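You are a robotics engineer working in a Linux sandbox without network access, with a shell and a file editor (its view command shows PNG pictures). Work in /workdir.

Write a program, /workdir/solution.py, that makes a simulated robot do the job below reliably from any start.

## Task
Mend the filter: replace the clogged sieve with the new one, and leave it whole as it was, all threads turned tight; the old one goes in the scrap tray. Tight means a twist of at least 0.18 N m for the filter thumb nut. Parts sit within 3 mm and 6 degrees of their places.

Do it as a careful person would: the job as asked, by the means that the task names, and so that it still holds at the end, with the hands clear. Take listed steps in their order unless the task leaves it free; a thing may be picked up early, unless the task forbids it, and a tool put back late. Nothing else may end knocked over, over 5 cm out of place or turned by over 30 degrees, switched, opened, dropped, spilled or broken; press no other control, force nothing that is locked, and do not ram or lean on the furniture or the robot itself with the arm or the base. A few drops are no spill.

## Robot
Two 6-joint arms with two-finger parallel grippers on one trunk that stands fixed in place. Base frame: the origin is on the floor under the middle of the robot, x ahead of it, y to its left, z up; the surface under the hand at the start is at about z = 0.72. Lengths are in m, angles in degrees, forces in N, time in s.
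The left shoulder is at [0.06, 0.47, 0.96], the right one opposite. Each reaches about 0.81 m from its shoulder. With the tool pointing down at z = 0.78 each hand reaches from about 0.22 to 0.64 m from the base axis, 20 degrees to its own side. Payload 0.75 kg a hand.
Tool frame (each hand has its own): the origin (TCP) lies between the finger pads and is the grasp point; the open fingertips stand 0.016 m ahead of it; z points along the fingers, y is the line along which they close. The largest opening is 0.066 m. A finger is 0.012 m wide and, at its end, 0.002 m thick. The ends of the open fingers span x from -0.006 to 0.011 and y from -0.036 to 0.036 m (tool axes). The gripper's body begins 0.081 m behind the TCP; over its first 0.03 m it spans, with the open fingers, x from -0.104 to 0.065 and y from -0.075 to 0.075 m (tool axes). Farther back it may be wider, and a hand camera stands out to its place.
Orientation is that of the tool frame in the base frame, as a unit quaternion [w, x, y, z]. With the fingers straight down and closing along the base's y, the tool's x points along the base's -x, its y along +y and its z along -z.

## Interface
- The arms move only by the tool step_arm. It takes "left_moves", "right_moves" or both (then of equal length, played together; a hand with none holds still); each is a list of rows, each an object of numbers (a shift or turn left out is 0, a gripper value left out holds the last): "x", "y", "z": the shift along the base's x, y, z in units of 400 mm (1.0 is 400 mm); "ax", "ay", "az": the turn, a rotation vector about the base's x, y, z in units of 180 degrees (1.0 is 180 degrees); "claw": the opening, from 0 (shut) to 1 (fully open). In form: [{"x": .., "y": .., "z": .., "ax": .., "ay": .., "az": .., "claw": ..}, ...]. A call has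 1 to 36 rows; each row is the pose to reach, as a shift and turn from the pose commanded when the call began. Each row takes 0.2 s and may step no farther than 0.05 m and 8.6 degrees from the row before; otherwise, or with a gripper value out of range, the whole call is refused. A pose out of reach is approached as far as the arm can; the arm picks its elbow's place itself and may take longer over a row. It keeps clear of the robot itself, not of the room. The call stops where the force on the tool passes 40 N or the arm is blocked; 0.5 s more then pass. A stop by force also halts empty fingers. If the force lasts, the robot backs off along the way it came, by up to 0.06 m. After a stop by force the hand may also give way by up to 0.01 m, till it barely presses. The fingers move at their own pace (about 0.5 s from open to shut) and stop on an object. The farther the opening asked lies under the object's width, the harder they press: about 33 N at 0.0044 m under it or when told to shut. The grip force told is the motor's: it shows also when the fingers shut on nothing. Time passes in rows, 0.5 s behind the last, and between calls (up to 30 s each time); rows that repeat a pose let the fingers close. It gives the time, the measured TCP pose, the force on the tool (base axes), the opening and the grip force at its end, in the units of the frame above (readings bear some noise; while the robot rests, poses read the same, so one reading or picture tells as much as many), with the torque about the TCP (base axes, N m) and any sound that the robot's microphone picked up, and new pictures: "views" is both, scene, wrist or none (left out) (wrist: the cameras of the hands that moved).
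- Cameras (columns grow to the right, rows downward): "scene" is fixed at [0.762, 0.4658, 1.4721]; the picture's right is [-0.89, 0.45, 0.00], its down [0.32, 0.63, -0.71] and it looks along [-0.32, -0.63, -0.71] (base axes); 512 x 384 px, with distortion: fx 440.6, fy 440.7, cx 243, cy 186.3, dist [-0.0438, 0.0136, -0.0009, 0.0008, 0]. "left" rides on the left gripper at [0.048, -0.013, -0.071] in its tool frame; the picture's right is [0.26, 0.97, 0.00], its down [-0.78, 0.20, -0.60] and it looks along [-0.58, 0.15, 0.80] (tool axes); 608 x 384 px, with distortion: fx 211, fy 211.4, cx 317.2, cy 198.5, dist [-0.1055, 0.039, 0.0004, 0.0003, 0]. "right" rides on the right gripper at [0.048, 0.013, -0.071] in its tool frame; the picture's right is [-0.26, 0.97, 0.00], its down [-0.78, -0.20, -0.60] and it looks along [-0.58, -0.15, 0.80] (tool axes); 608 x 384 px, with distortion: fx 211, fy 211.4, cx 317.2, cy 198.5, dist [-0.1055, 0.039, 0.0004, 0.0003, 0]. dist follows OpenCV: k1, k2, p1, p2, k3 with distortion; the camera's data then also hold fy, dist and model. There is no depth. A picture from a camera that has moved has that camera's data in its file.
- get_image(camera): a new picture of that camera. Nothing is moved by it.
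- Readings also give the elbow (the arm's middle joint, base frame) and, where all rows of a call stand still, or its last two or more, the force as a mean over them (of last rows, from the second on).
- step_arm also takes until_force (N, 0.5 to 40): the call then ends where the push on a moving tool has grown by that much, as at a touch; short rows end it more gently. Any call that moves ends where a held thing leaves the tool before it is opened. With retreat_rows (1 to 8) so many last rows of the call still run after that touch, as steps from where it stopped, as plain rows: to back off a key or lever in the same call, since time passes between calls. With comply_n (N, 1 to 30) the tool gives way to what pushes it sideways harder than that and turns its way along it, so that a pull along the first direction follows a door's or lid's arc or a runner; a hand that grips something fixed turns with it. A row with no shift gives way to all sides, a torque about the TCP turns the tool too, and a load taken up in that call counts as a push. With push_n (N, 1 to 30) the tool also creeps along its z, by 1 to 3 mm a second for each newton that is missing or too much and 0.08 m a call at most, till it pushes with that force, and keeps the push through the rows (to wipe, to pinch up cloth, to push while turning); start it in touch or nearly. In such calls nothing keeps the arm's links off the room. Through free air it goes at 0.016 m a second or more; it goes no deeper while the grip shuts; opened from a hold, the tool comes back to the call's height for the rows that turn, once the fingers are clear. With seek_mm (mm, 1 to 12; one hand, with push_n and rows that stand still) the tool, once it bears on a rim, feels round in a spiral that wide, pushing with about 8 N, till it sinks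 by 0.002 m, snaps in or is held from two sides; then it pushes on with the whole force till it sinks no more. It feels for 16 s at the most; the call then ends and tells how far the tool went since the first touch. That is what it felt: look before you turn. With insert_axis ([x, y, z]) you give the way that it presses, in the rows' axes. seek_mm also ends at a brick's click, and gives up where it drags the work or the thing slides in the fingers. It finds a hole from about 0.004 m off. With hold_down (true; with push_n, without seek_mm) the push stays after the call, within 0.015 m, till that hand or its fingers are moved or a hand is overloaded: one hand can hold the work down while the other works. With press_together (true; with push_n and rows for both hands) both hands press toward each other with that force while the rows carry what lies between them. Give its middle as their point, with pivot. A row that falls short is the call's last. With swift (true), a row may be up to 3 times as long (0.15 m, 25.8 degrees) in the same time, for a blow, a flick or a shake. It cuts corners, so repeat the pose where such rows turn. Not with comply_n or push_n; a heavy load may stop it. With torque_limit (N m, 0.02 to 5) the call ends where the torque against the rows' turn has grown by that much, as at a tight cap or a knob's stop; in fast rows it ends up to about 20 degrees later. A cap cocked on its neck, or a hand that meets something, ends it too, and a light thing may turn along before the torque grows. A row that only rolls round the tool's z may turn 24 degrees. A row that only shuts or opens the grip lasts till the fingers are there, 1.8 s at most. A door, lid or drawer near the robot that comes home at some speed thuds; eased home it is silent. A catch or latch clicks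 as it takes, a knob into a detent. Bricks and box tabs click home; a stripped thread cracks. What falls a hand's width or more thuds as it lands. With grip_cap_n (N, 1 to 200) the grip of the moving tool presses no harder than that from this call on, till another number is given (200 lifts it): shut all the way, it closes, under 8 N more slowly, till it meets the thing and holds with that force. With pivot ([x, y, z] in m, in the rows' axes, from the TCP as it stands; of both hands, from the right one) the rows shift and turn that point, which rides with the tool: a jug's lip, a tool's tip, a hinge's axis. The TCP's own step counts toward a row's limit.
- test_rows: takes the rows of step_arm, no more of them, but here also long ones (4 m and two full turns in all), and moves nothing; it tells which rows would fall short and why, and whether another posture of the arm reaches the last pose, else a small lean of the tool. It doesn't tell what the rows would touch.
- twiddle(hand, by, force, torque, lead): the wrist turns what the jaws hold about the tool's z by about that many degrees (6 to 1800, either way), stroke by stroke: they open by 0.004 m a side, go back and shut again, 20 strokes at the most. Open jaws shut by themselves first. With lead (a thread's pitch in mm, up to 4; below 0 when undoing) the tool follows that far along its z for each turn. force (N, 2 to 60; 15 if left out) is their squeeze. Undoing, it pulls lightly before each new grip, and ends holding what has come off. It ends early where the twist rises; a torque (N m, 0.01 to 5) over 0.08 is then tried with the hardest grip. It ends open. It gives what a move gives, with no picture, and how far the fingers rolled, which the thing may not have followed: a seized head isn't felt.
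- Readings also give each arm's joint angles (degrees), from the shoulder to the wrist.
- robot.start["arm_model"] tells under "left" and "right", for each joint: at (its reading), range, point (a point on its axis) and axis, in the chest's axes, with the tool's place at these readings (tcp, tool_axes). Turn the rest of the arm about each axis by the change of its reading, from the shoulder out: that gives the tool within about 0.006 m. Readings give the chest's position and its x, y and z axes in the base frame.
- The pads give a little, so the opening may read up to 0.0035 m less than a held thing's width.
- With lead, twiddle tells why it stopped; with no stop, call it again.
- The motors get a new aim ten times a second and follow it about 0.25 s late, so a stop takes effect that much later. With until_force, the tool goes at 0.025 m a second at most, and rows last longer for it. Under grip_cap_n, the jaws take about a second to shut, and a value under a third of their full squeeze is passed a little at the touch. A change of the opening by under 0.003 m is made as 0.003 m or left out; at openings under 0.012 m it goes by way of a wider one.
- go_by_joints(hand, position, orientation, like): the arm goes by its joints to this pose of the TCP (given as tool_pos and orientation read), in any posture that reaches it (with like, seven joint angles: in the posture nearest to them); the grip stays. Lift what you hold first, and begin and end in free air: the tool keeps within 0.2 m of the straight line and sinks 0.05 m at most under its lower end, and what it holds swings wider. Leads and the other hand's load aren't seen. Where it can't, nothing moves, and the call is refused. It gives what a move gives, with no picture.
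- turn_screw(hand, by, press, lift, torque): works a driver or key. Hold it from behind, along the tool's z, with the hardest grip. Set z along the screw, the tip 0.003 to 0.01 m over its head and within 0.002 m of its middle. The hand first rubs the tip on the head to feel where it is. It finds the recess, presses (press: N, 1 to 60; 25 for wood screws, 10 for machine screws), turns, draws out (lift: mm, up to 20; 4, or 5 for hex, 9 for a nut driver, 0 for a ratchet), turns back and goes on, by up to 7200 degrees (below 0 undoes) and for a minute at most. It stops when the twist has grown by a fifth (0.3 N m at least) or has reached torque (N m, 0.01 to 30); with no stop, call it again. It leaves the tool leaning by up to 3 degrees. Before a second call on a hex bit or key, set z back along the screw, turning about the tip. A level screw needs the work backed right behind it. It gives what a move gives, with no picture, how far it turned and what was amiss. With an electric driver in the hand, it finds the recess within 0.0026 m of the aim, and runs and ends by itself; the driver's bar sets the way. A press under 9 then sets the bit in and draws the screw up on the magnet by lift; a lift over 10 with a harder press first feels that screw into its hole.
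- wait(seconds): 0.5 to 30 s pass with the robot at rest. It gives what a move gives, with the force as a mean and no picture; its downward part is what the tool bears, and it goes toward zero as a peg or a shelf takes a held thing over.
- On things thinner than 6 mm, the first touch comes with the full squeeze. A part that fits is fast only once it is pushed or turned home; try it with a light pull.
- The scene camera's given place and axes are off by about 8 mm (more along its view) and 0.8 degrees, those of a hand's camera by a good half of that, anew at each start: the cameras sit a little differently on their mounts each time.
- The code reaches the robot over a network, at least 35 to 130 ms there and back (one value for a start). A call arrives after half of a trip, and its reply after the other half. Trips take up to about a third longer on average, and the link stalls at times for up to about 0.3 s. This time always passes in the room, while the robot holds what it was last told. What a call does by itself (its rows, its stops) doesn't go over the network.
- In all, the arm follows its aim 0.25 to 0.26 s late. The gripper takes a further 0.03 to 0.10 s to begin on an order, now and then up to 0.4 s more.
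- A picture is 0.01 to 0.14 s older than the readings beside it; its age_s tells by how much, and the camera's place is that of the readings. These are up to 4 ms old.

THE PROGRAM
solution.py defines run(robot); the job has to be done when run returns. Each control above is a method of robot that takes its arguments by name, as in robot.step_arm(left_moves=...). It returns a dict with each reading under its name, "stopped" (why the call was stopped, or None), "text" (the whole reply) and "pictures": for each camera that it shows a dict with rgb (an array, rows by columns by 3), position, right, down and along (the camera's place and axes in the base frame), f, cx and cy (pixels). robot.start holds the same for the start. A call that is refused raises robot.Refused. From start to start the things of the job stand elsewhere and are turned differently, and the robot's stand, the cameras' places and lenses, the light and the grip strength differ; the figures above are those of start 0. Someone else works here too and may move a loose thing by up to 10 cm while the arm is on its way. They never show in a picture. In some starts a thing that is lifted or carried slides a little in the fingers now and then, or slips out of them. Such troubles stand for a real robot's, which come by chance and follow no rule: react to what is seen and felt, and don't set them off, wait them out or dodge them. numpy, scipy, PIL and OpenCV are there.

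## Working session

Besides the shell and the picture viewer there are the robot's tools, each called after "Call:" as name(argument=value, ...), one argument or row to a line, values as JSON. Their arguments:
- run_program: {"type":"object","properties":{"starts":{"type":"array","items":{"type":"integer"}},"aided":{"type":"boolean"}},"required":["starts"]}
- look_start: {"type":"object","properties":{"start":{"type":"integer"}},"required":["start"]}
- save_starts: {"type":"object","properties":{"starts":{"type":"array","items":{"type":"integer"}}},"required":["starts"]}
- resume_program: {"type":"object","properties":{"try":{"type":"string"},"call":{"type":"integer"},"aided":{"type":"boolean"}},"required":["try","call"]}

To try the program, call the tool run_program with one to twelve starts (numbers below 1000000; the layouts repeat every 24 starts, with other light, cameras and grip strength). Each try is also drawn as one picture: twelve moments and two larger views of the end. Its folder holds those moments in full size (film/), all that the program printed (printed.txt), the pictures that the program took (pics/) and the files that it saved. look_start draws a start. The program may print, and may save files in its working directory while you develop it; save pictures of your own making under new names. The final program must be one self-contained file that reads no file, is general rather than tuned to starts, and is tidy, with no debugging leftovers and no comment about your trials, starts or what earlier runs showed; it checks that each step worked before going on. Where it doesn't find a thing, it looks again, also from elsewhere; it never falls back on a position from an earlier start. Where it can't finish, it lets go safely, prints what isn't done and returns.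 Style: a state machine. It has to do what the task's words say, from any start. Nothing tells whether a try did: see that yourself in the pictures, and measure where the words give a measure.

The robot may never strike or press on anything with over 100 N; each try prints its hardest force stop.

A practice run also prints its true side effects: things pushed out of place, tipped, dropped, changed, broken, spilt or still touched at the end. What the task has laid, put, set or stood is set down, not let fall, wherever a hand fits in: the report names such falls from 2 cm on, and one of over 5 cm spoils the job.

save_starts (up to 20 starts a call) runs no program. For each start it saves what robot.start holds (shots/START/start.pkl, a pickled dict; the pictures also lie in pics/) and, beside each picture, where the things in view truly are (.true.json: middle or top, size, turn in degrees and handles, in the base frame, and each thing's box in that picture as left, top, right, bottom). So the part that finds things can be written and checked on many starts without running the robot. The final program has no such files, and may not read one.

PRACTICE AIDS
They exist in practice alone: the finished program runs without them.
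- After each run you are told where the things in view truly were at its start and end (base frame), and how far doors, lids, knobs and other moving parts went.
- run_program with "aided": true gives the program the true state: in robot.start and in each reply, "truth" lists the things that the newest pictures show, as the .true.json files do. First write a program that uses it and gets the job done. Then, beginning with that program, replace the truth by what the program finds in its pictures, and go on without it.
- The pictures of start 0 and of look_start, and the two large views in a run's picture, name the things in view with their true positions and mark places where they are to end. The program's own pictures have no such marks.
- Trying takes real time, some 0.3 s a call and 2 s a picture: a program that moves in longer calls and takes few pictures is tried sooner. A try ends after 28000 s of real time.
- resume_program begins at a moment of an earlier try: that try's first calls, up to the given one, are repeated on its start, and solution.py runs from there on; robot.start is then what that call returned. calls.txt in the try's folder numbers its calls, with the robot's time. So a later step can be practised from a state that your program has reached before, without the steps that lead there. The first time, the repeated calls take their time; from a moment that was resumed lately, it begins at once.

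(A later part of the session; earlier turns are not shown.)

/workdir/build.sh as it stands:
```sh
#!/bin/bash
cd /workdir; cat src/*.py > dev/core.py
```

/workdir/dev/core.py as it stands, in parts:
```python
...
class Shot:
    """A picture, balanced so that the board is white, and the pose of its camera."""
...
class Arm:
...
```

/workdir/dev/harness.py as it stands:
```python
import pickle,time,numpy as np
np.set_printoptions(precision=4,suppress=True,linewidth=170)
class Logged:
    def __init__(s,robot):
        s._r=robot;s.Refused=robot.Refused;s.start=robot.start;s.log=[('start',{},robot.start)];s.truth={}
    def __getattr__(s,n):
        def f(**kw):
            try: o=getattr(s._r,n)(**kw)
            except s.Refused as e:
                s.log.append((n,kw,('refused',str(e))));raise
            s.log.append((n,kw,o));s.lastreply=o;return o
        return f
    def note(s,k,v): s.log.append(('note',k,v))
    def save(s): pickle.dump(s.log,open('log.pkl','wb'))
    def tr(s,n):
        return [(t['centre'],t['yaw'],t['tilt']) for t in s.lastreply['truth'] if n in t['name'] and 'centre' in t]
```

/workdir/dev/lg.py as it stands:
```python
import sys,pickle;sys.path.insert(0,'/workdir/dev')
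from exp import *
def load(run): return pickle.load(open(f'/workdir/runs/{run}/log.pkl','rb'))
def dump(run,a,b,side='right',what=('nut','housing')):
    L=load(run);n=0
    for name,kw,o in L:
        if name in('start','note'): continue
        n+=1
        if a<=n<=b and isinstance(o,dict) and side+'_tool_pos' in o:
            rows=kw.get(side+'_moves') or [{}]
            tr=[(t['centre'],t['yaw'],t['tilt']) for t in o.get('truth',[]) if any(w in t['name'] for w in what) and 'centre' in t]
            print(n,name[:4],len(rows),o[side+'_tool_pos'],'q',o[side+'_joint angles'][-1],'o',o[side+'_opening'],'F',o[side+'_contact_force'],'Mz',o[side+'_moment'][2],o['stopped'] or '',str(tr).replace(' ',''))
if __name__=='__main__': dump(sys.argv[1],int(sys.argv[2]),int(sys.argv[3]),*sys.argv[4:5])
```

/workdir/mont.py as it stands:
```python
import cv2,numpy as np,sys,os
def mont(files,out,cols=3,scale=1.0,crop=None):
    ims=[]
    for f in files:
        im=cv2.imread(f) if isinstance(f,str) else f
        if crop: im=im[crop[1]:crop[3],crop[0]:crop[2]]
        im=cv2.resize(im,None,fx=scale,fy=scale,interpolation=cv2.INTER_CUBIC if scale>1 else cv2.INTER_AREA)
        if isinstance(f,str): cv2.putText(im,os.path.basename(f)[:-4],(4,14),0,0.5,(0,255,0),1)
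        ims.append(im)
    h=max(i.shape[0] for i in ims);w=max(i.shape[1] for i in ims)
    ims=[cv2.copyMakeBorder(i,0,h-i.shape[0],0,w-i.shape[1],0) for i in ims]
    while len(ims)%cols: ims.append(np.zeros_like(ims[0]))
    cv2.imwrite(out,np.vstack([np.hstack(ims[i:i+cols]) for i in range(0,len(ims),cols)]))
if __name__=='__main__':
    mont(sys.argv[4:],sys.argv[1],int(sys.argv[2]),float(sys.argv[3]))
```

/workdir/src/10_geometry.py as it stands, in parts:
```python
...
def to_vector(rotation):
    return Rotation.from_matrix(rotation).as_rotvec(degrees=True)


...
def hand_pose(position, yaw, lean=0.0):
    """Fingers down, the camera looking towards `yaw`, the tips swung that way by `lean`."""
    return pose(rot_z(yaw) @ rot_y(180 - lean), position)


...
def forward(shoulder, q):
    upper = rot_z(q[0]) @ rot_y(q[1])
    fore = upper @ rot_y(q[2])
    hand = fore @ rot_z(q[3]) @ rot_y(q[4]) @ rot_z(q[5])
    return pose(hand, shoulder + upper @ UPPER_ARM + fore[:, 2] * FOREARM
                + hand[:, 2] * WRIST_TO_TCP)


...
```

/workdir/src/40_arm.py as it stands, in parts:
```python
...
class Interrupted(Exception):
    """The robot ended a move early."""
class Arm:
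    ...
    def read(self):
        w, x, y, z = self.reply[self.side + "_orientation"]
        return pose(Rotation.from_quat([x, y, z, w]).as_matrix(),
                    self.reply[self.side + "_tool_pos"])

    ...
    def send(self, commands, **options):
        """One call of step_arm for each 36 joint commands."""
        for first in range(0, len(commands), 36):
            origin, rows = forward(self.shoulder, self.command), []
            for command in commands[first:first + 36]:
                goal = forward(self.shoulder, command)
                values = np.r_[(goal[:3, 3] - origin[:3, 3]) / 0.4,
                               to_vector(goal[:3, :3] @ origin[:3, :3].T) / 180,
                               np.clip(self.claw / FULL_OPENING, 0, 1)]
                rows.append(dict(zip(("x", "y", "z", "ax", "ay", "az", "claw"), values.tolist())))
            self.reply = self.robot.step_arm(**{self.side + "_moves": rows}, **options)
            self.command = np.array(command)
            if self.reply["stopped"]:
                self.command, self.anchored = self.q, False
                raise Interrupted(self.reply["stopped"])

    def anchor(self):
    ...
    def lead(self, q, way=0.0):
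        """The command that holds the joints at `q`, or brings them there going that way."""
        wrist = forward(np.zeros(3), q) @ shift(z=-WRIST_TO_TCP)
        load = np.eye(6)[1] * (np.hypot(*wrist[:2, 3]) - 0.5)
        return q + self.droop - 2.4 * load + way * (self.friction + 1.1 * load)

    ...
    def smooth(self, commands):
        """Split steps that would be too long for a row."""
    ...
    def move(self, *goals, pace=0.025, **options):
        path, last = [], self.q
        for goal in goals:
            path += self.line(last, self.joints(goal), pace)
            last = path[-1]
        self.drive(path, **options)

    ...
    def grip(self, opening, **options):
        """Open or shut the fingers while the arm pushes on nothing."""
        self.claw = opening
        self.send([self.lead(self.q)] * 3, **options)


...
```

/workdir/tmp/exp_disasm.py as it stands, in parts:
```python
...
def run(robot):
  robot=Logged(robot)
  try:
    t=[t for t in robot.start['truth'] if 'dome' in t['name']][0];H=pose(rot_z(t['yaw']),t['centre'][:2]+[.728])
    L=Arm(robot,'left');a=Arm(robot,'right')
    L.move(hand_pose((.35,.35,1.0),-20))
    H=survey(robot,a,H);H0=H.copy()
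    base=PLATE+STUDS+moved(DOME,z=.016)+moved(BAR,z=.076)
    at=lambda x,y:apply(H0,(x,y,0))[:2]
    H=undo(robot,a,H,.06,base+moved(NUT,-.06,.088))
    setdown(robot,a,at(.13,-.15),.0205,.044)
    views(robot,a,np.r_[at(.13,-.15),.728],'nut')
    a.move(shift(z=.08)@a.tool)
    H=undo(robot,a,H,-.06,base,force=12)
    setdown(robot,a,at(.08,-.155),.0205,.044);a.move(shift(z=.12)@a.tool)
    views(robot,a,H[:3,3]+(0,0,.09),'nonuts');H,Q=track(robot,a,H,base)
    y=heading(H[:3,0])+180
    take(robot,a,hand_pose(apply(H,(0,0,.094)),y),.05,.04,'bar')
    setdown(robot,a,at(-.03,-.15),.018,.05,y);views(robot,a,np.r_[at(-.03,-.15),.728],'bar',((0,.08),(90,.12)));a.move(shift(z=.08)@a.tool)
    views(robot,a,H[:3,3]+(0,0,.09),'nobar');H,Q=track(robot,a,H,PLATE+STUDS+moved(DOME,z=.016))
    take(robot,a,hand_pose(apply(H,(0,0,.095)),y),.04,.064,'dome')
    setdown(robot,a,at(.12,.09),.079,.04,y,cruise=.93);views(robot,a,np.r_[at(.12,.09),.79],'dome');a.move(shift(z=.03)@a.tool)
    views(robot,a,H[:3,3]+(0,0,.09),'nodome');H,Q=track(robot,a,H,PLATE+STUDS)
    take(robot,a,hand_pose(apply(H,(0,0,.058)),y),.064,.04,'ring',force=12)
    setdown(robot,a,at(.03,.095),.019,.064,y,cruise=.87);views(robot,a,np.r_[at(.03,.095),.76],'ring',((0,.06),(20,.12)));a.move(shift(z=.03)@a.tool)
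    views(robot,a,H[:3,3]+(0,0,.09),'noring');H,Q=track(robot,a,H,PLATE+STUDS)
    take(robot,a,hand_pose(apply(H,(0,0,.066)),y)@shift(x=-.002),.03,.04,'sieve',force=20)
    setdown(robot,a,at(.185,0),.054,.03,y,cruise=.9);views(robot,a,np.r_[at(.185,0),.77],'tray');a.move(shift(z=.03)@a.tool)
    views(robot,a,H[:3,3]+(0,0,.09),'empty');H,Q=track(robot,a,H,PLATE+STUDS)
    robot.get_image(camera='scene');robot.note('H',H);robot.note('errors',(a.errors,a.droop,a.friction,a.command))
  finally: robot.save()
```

View /workdir/runs/016_start13/film.png

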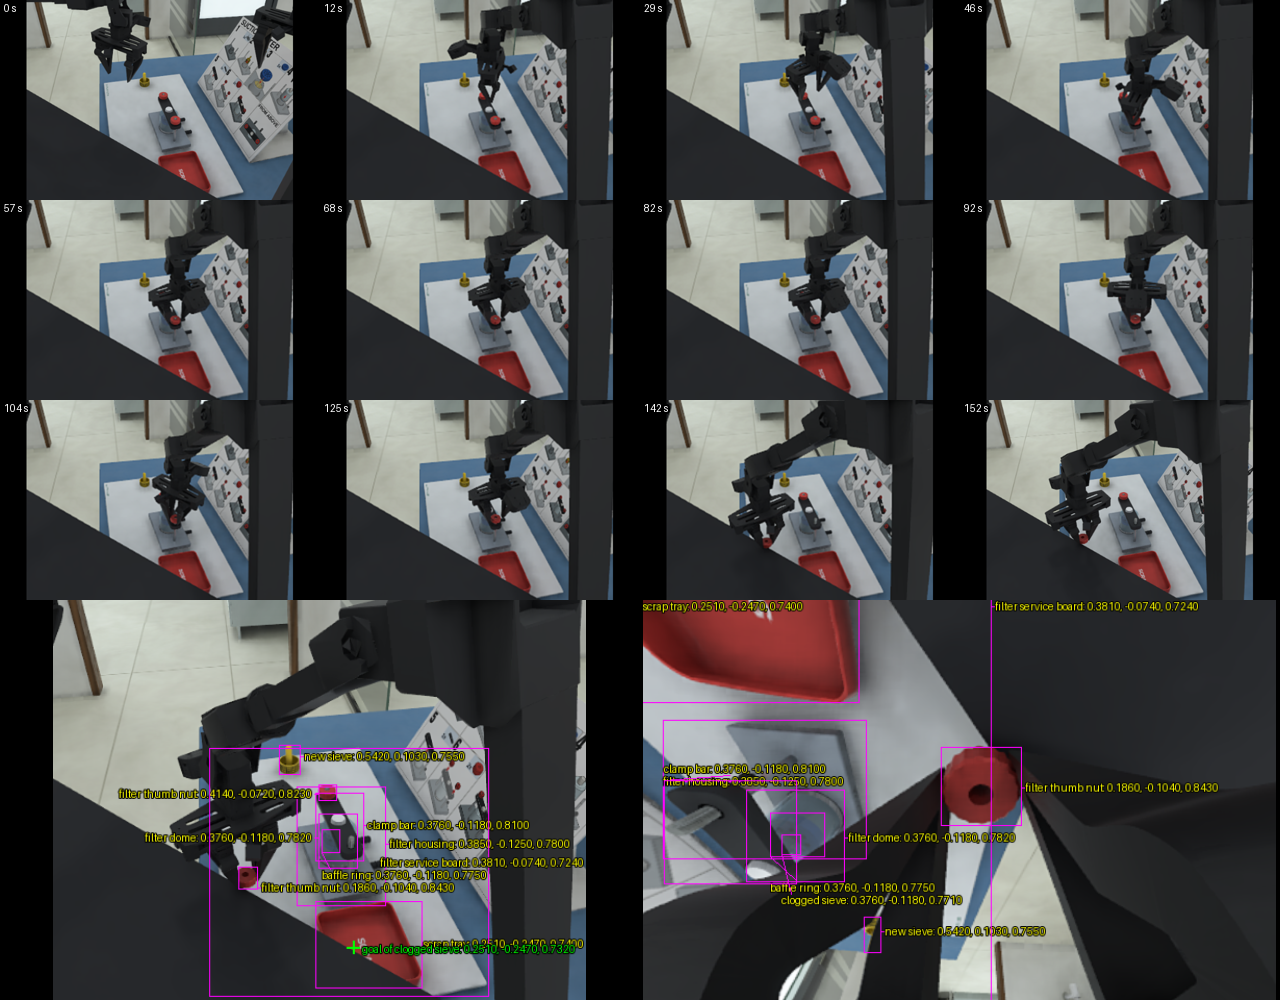

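```bash
cd /workdir && cat > solution.py <<'EOF'
import sys,re;sys.path.insert(0,'/workdir/dev')
from exp import *
def run(robot):
    L=Arm(robot,'left');L.move(hand_pose((.3,.5,1.0),0));a=Arm(robot,'right');a.move(hand_pose((.35,-.3,1.0),20))
    o=forward(a.shoulder,a.command)
    def row(g): return dict(zip(("x","y","z","ax","ay","az"),np.r_[(g[:3,3]-o[:3,3])/.4,to_vector(g[:3,:3]@o[:3,:3].T)/180].tolist()))
    first=True
    for z in (.75,.83,.93,1.03):
      for yaw in (0,90,170):
        out=[]
        for y in (-.5,-.4,-.3,-.2,-.1,0):
            r=robot.test_rows(right_moves=[row(hand_pose((.38,y,1.0),20+(yaw-20)/2)),row(hand_pose((.38,y,z),yaw)),row(hand_pose((.05,y,z),yaw))])
            if first: print(r['text'][-600:]);first=False
            m=re.findall(r'row (\d): ([^;]*); short by ([\d.]+)',r['text'])
            out.append(' '.join('%s:%s:%.3f'%(k,w[-6:],.05+float(d)) for k,w,d in m))
        print(z,yaw,out)
EOF
```

```text
(no output)
```

Call:
run_program(
  starts=[13],
  aided=true,
)

```text
start 13: the program ran to its end; ended at 13 s after 76 calls; force stops 0; side effects: none; picture: runs/017_start13/film.png
truly, at the start (base frame, m): filter housing middle [0.385, -0.124, 0.78], turned -130.0 degrees; new sieve middle [0.542, 0.103, 0.755], turned -132.0 degrees; baffle ring middle [0.377, -0.117, 0.775], turned -130.0 degrees; filter dome middle [0.377, -0.117, 0.782], turned -130.0 degrees; clamp bar middle [0.377, -0.117, 0.81], turned -130.0 degrees; filter thumb nut middle [0.415, -0.071, 0.823], turned -130.0 degrees; filter thumb nut middle [0.339, -0.164, 0.823], turned -130.0 degrees; scrap tray top [0.251, -0.247, 0.732], turned -132.0 degrees; filter service board middle [0.381, -0.074, 0.724], turned -132.0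 degrees; scrap tray middle [0.251, -0.247, 0.74], turned -132.0 degrees; filter leaflet middle [0.616, -0.279, 0.853], turned -131.0 degrees
truly, at the end (base frame, m): filter housing middle [0.385, -0.124, 0.78], turned -130.0 degrees; new sieve middle [0.542, 0.103, 0.755], turned -132.0 degrees; baffle ring middle [0.377, -0.117, 0.775], turned -130.0 degrees; filter dome middle [0.377, -0.117, 0.782], turned -130.0 degrees; clamp bar middle [0.377, -0.117, 0.81], turned -130.0 degrees; filter thumb nut middle [0.415, -0.071, 0.823], turned -130.0 degrees; filter thumb nut middle [0.339, -0.164, 0.823], turned -130.0 degrees; scrap tray top [0.251, -0.247, 0.732], turned -132.0 degrees; scrap tray middle [0.251, -0.247, 0.74], turned -132.0 degrees; filter leaflet middle [0.616, -0.279, 0.853], turned -131.0 degrees; filter service board middle [0.381, -0.074, 0.724], turned -132.0 degrees
right hand would fall short: row 3 (row 3: the arm would meet the robot's body; short by 0.193 m and 0.0 degrees; no clear posture reaches the last pose from here)
0.75 0 ['3:s body:0.243', '3:s body:0.243', '3:s body:0.243', '3:s body:0.243', '3:s body:0.243', '1:etched:0.063']
0.75 90 ['3:s body:0.253', '3:s body:0.253', '3:s body:0.253', '3:s body:0.253', '3:s body:0.253', '1:etched:0.063']
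0.75 170 ['3:s body:0.284', '3:s body:0.266', '3:s body:0.214', '3:s body:0.214', '3:s body:0.214', '1:etched:0.063']
0.83 0 ['3:s body:0.213', '3:s body:0.194', '3:s body:0.191', '3:s body:0.191', '3:s body:0.191', '1:etched:0.063']
0.83 90 ['3:s body:0.230', '3:s body:0.223', '3:s body:0.221', '3:s body:0.221', '3:s body:0.221', '1:etched:0.063']
0.83 170 ['3:ulder):0.273', '3:s body:0.199', '3:s body:0.196', '3:s body:0.196', '3:s body:0.196', '1:etched:0.063']
0.93 0 ['3:s body:0.145', '3:s body:0.150', '', '', '', '1:etched:0.063']
0.93 90 ['3:s body:0.180', '3:s body:0.149', '', '', '', '1:etched:0.063']
0.93 170 ['3:ulder):0.321', '3:s body:0.148', '', '', '', '1:etched:0.063']
1.03 0 ['', '', '', '', '', '1:etched:0.063']
1.03 90 ['3:ulder):0.067', '', '', '', '', '1:etched:0.063']
1.03 170 ['3:ulder):0.345', '', '', '', '', '1:etched:0.063']
```

```bash
cd /workdir && python3 - <<'EOF'
s=open('src/40_arm.py').read()
s=s.replace('''            if self.reply["stopped"]:
                self.command, self.anchored = self.q, False
                raise Interrupted(self.reply["stopped"])
''','''            if self.reply["stopped"] or "out of reach" in self.reply["text"]:
                self.command, self.anchored = self.q, False
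                raise Interrupted(self.reply["stopped"] or "out of reach")
''')
s=s.replace("self.send([self.lead(self.q)] * 3, **options)","self.send(self.smooth([self.lead(self.q)] * 3), **options)")
open('src/40_arm.py','w').write(s)
s=open('tmp/exp_disasm.py').read()
for a,b in (("(.35,.35,1.0),-20","(.3,.45,1.0),0"),(".13,-.15","0,-.11"),(".08,-.155","-.04,-.085"),("-.03,-.15",".13,.10"),(".12,.09","-.075,-.155"),(".03,.095","-.05,.10"),(".185,0",".165,.012")): s=s.replace(a,b)
s=s.replace("'bar',((0,.08),(90,.12))","'bar',((0,.08),(-30,.15))").replace("'tray');","'tray',((0,.06),(20,.17)));").replace(".728],'nut')",".728],'nut',((0,.04),(0,.08),(-60,.14)))")
open('solution.py','w').write(s);open('tmp/exp_disasm.py','w').write(s)
EOF
./build.sh
```

```text
(no output)
```

Call:
run_program(
  starts=[13],
  aided=true,
)

```text
start 13: the program ran to its end; ended at 462 s after 346 calls; force stops 0; side effects: none; picture: runs/018_start13/film.png
truly, at the start (base frame, m): filter housing middle [0.385, -0.124, 0.78], turned -130.0 degrees; new sieve middle [0.542, 0.103, 0.755], turned -132.0 degrees; baffle ring middle [0.377, -0.117, 0.775], turned -130.0 degrees; filter dome middle [0.377, -0.117, 0.782], turned -130.0 degrees; clamp bar middle [0.377, -0.117, 0.81], turned -130.0 degrees; filter thumb nut middle [0.415, -0.071, 0.823], turned -130.0 degrees; filter thumb nut middle [0.339, -0.164, 0.823], turned -130.0 degrees; scrap tray top [0.251, -0.247, 0.732], turned -132.0 degrees; filter service board middle [0.381, -0.074, 0.724], turned -132.0 degrees; scrap tray middle [0.251, -0.247, 0.74], turned -132.0 degrees; filter leaflet middle [0.616, -0.279, 0.853], turned -131.0 degrees
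truly, at the end (base frame, m): filter housing middle [0.384, -0.125, 0.78], turned -130.0 degrees; new sieve middle [0.542, 0.104, 0.755], turned -132.0 degrees; baffle ring middle [0.486, -0.142, 0.736], turned -130.0 degrees; filter dome middle [0.303, 0.037, 0.766], turned -130.0 degrees; clamp bar middle [0.372, -0.28, 0.734], turned -130.0 degrees; filter thumb nut middle [0.337, -0.03, 0.735], turned -147.0 degrees; filter thumb nut middle [0.292, -0.048, 0.735], turned -145.0 degrees; clogged sieve middle [0.28, -0.251, 0.759], turned -131.0 degrees; scrap tray top [0.251, -0.246, 0.732], turned -132.0 degrees; filter service board middle [0.381, -0.074, 0.724], turned -132.0 degrees; scrap tray middle [0.251, -0.246, 0.74], turned -132.0 degrees; filter leaflet middle [0.616, -0.279, 0.853], turned -131.0 degrees
, 163.0, 0)] [([0.384, -0.125, 0.78], -130.0, 0)]
k 2 lean 0.0 Q 0.76 e 0.7 2 orbit [[0.3, -0.2, 0.8], [-0.1, -0.3, 1.0], [-0.4, -0.4, 1.2], [0.0, -0.8, 1.5], [0.3, -0.5, 1.8]] 0.0264 [([0.414, -0.072, 0.827], 133.0, 0)] [([0.384, -0.125, 0.78], -130.0, 0)]
k 3 lean 0.0 Q 0.77 e 1.0 3 orbit [[-1.1, -0.7, 1.2], [0.1, -0.8, 1.2], [0.7, -0.4, 1.4], [-0.1, 0.7, 1.7], [-0.8, -0.6, 2.1]] 0.0253 [([0.414, -0.072, 0.828], 99.0, 0)] [([0.384, -0.125, 0.78], -130.0, 0)]
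k 4 lean 0.0 Q 0.78 e 0.6 2 orbit [[0.2, 0.3, -0.3], [-0.2, 0.2, -0.3], [-0.4, -0.0, -0.1], [0.0, -0.2, -0.1], [0.1, 0.0, 0.3]] 0.027 [([0.414, -0.072, 0.829], 66.0, 0)] [([0.384, -0.125, 0.78], -130.0, 0)]
k 5 lean 0.0 Q 0.77 e 0.9 0 orbit [[0.4, 0.1, 0.4], [0.1, 0.0, 0.6], [-0.1, -0.3, 0.7], [0.1, -0.6, 1.0], [0.3, -0.2, 1.2]] 0.0274 [([0.414, -0.072, 0.83], 36.0, 0)] [([0.384, -0.125, 0.78], -130.0, 0)]
   lift 1.4979826515899575
k 6 lean 0.0 Q 0.77 e 0.6 5 orbit [[0.5, 0.7, -0.0], [-0.1, 0.9, 0.1], [-1.0, -0.1, 0.1], [0.2, -0.9, 0.5], [1.2, 0.6, 1.2]] 0.0255 [([0.414, -0.072, 0.832], 5.0, 2)] [([0.384, -0.125, 0.78], -130.0, 0)]
   lift 5.440025640929269
set at -1.148551683599619
bar gripped p [ 0.3654 -0.1052  0.8223] F [-1.4, -1.4, -0.3] M [0.05, -0.09, -0.01] open 0.0315 33.1
  rise 0.008 [-0.6 -0.7  6.1] 0.0315
  rise 0.016 [-0.9 -1.1 13.9] 0.0315
  rise 0.024 [-0.5 -0.6 21.7] 0.0315
  rise 0.032 [-0.5 -1.5 29.9] 0.0315
  rise 0.04 [ 0.2 -0.1 38.2] 0.0315
set at 0.9127924189259451
dome gripped p [ 0.3661 -0.1043  0.8234] F [1.7, 3.1, 0.2] M [-0.04, 0.07, 0.01] open 0.0206 33.0
  rise 0.008 [0.7 0.7 7.2] 0.0206
  rise 0.016 [ 0.7  0.9 15. ] 0.0206
  rise 0.024 [ 1.   1.  23.7] 0.0206
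  rise 0.032 [ 0.1  0.  31.3] 0.0206
  rise 0.04 [-0.2 -0.4 39.1] 0.0206
  rise 0.048 [-0.8  0.4 48.3] 0.0206
  rise 0.056 [-0.7 -0.6 55.8] 0.0206
  rise 0.064 [-0.3  0.4 63.7] 0.0206
set at -0.5230274866868667
ring gripped p [ 0.3653 -0.1056  0.7858] F [1.1, 1.3, -1.1] M [0.04, -0.05, -0.03] open 0.0495 0.3
  rise 0.008 [-0.3 -1.5  0.7] 0.0486
  rise 0.016 [ 1.1 -0.7 16.2] 0.0461
  rise 0.024 [ 0.  -0.3 23.2] 0.0461
  rise 0.032 [-0.8 -1.4 30.5] 0.0461
  rise 0.04 [-0.4 -0.6 38.9] 0.0461
set at 4.169117529129962
sieve gripped p [ 0.3672 -0.1032  0.7938] F [0.4, 0.6, 0.2] M [0.0, -0.08, 0.05] open 0.0109 15.4
  rise 0.008 [0.7 0.5 7.5] 0.0107
  rise 0.016 [ 0.8  0.6 15.7] 0.0107
  rise 0.024 [ 0.8  0.7 25.1] 0.0107
  rise 0.032 [ 1.4  1.9 34.1] 0.0107
  rise 0.04 [-0.6 -0.9 40.5] 0.0107
set at 0.22049646979160897
```

```bash
cd /workdir && cat >> dev/lg.py <<'EOF'
def shots(run,keep=None):
    L=load(run);out=[];pic=None;n=0
    for name,kw,o in L:
        if name not in('start','note'): n+=1
        if name=='get_image': pic=o['pictures'][kw['camera']]
        if name=='note' and isinstance(o,dict) and 'camera' in o and (keep is None or keep(kw)): out.append((kw,n,pic,o))
    return out
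def mk(e):
    s=Shot(e[2]);s.camera=e[3]['camera'];return s
def bgr(e,text=True):
    im=np.ascontiguousarray(np.asarray(e[2]['rgb'],np.uint8)[...,::-1])
    if text: cv2.putText(im,'%s %d'%(e[0],e[1]),(4,14),0,.5,(0,255,0),1)
    return im
EOF
python3 - <<'EOF'
import sys;sys.path.insert(0,'/workdir/dev');sys.path.insert(0,'/workdir')
from lg import *
from mont import mont
S=shots('018_start13',lambda t:t!='track');print([(i,e[0]) for i,e in enumerate(S)])
mont([bgr(e) for e in S[:18]],'tmp/a.png',3,.95);mont([bgr(e) for e in S[18:36]],'tmp/b.png',3,.95);mont([bgr(e) for e in S[36:]],'tmp/c.png',3,.95)
EOF
```

```text
[(0, 'held'), (1, 'set'), (2, 'nut'), (3, 'nut'), (4, 'nut'), (5, 'held'), (6, 'set'), (7, 'nonuts'), (8, 'nonuts'), (9, 'nonuts'), (10, 'bar over'), (11, 'bar at'), (12, 'bar held'), (13, 'set'), (14, 'bar'), (15, 'bar'), (16, 'nobar'), (17, 'nobar'), (18, 'nobar'), (19, 'dome over'), (20, 'dome at'), (21, 'dome held'), (22, 'set'), (23, 'dome'), (24, 'dome'), (25, 'dome'), (26, 'nodome'), (27, 'nodome'), (28, 'nodome'), (29, 'ring over'), (30, 'ring at'), (31, 'ring held'), (32, 'set'), (33, 'ring'), (34, 'ring'), (35, 'noring'), (36, 'noring'), (37, 'noring'), (38, 'sieve over'), (39, 'sieve at'), (40, 'sieve held'), (41, 'set'), (42, 'tray'), (43, 'tray'), (44, 'empty'), (45, 'empty'), (46, 'empty')]
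```

View /workdir/tmp/a.png

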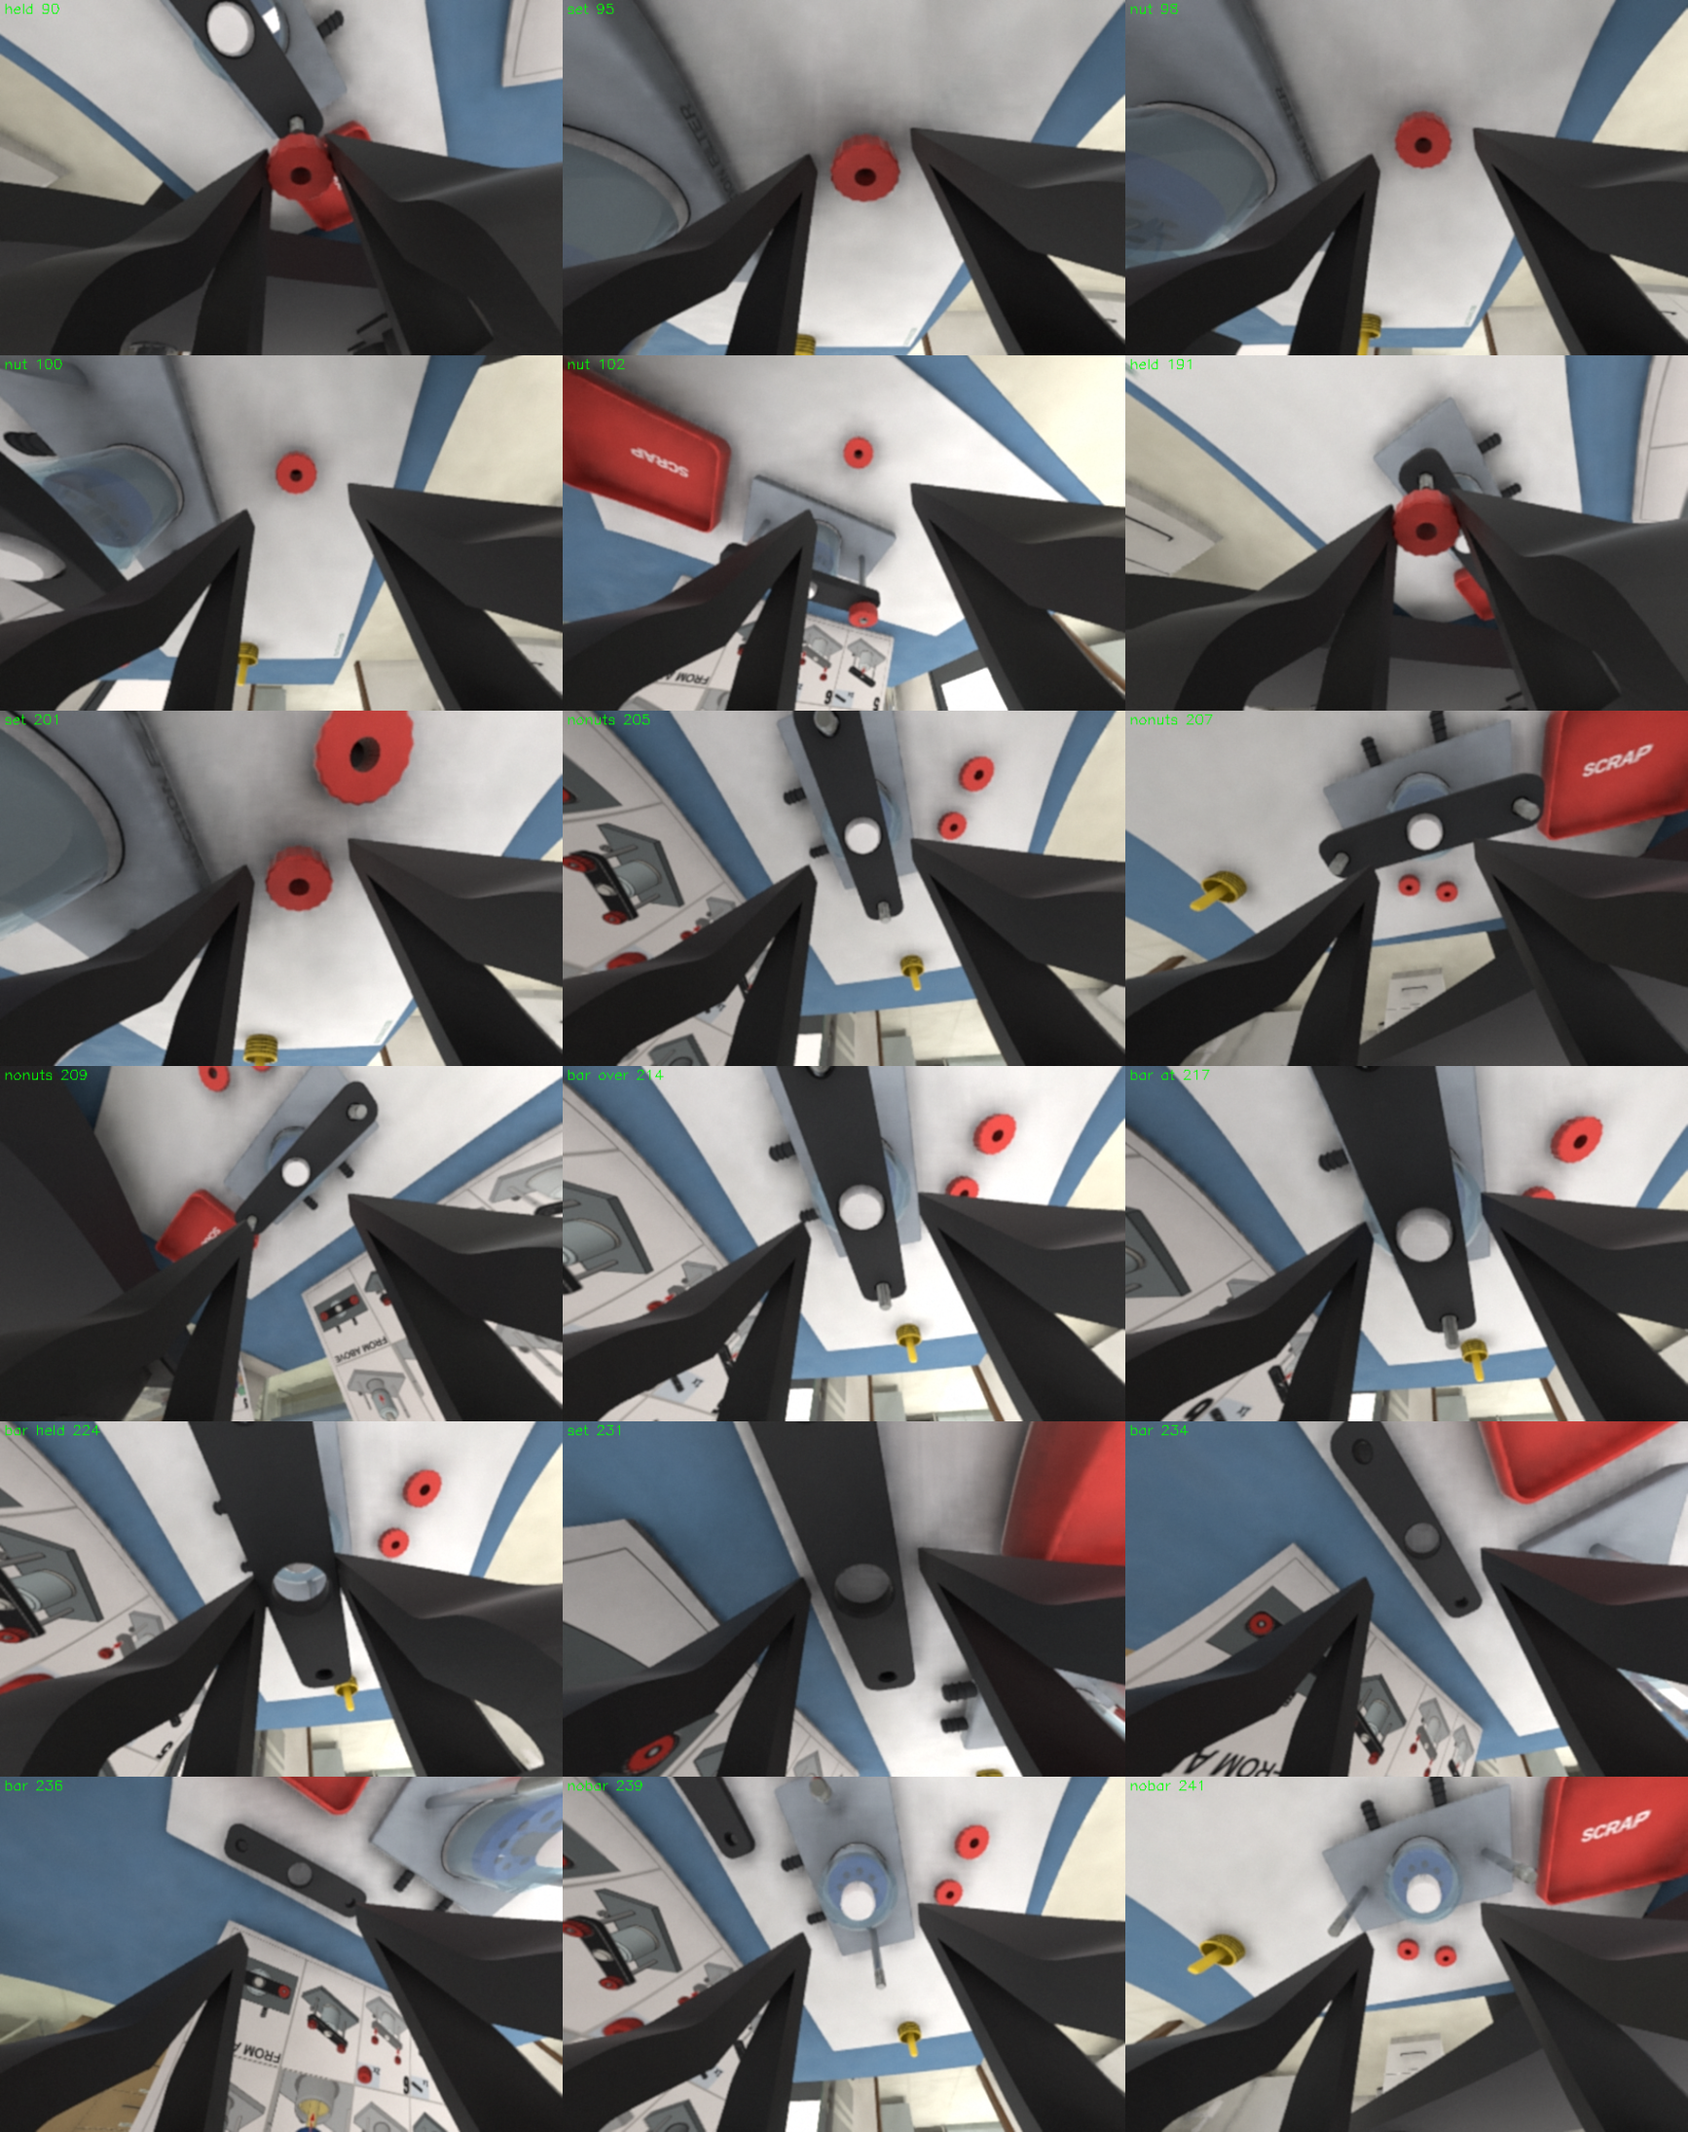

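View /workdir/tmp/b.png

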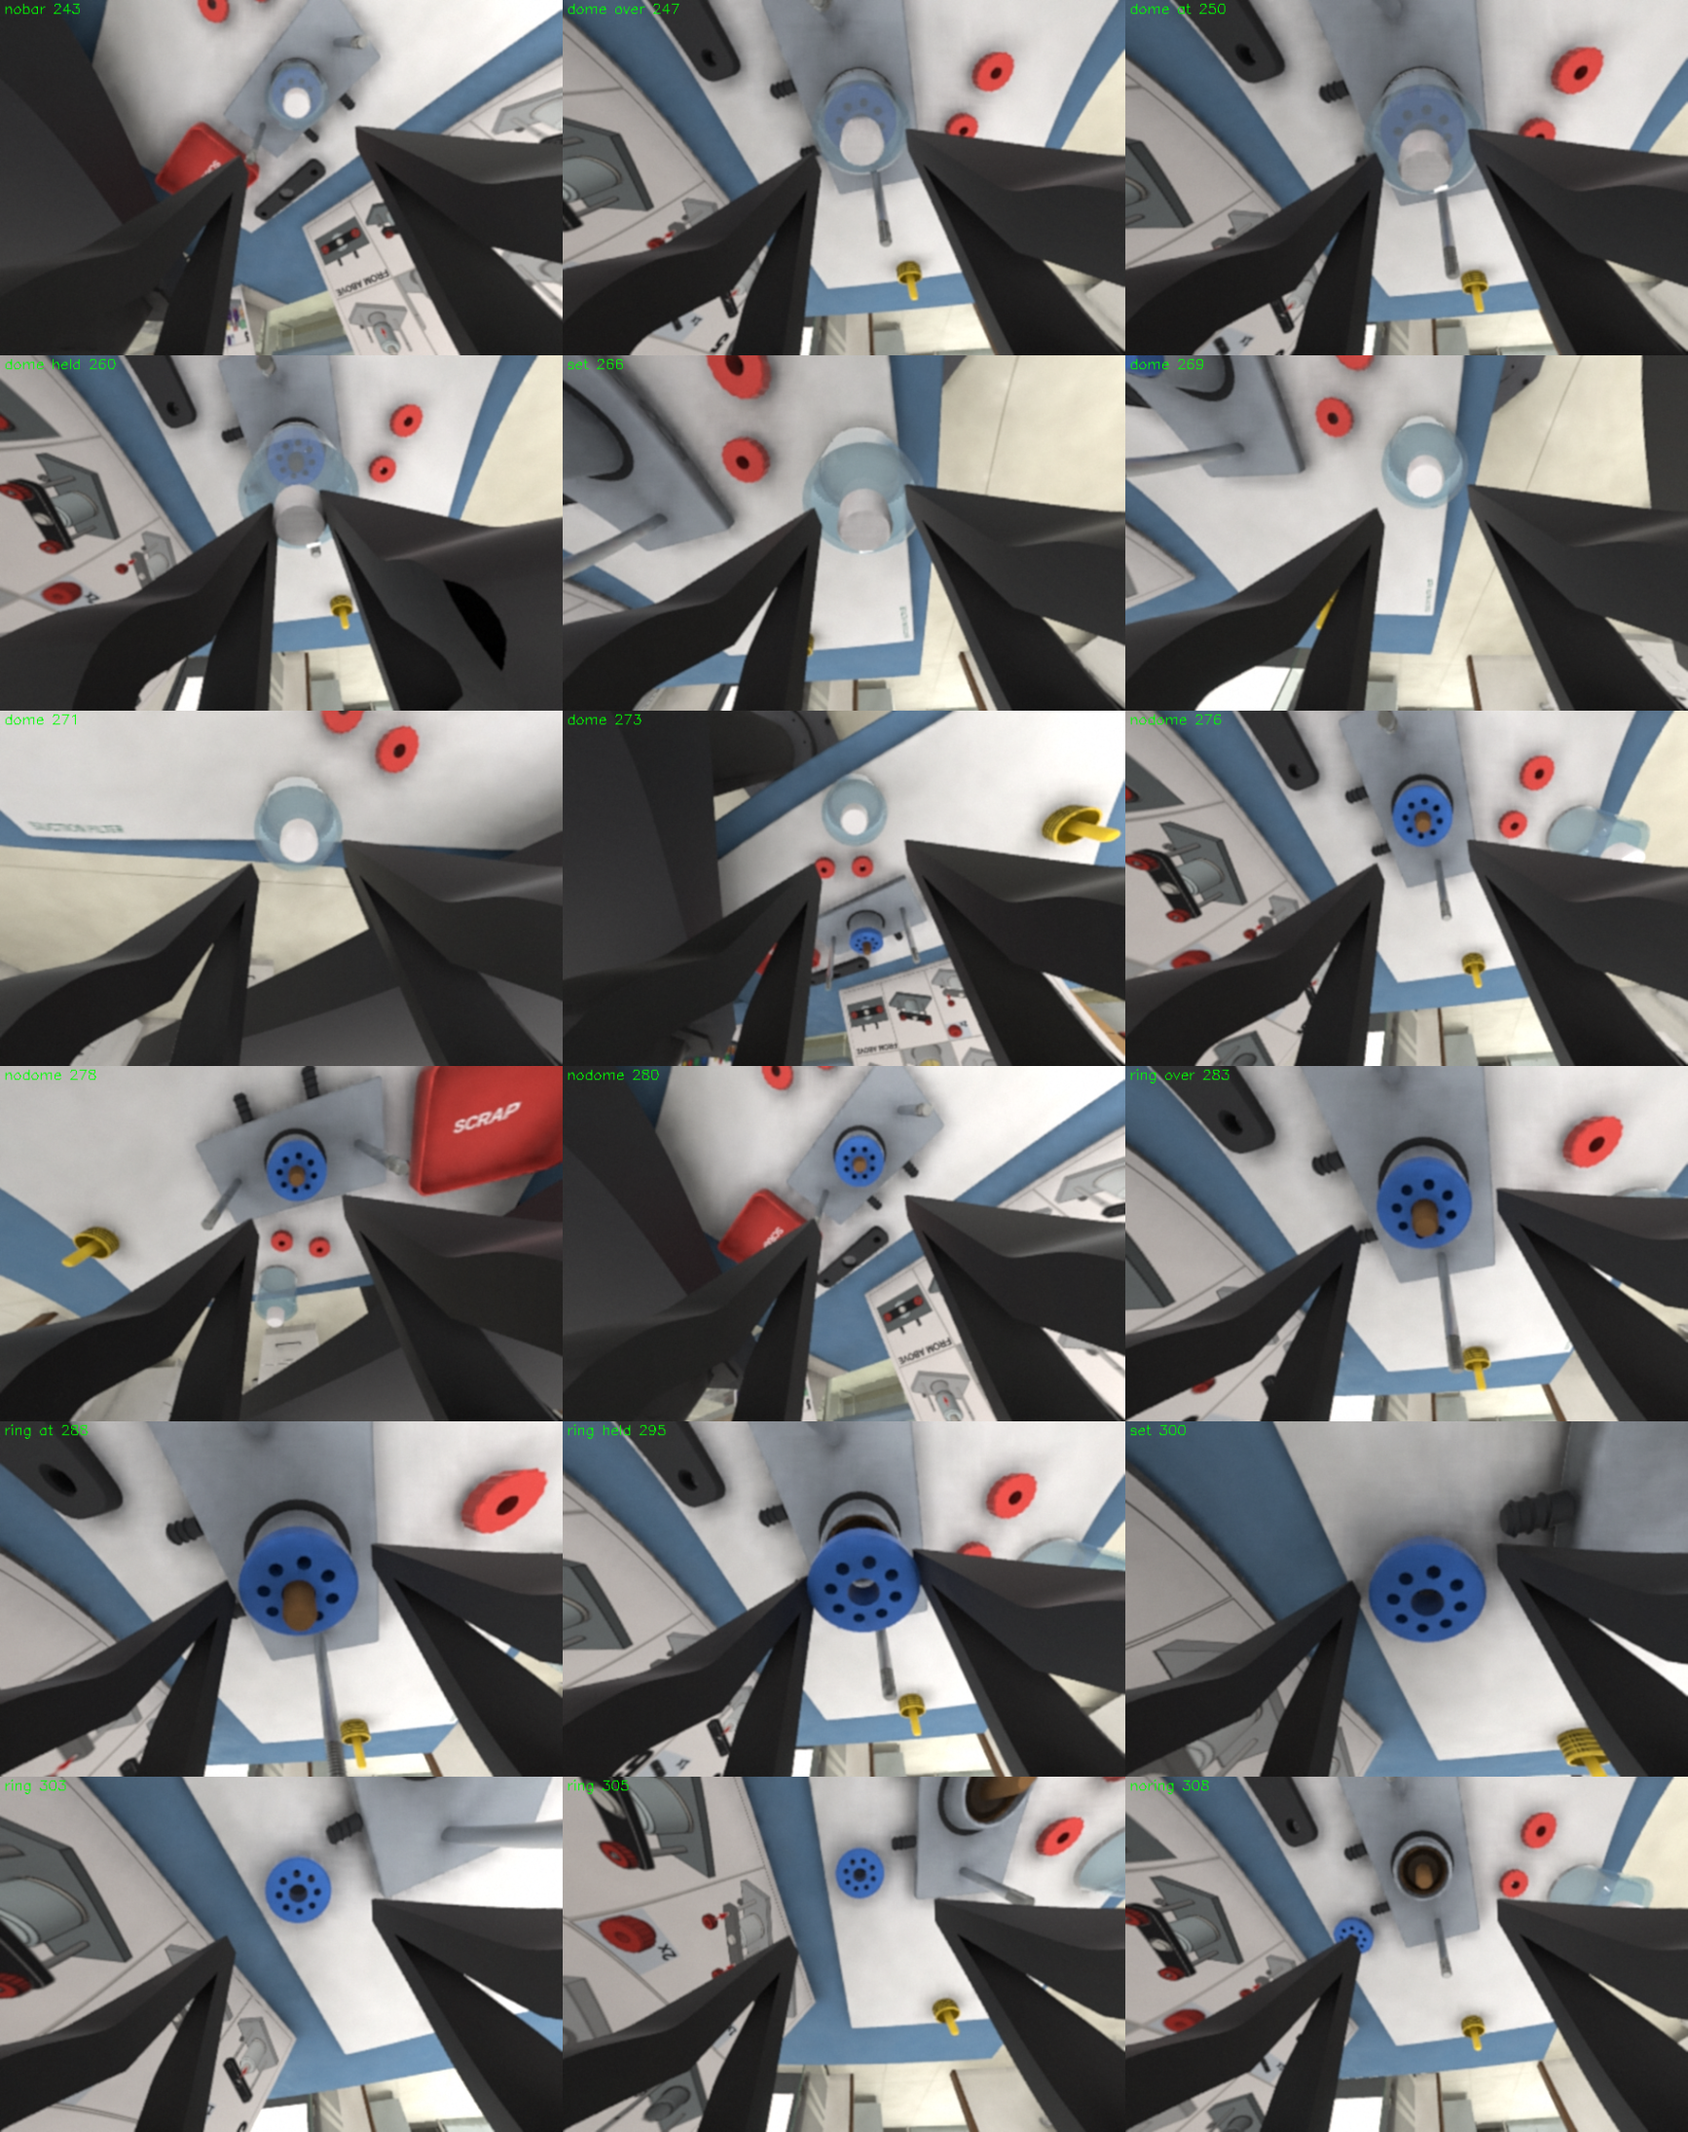

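```bash
cd /workdir && python3 - <<'EOF'
import sys;sys.path.insert(0,'/workdir/dev');sys.path.insert(0,'/workdir')
from lg import *
from mont import mont
S=shots('018_start13',lambda t:t!='track')
mont([bgr(S[i]) for i in (36,38,39,40,41,42,44,45)],'tmp/c.png',4,1.3,crop=(150,0,470,300))
EOF
```

```text
(no output)
```

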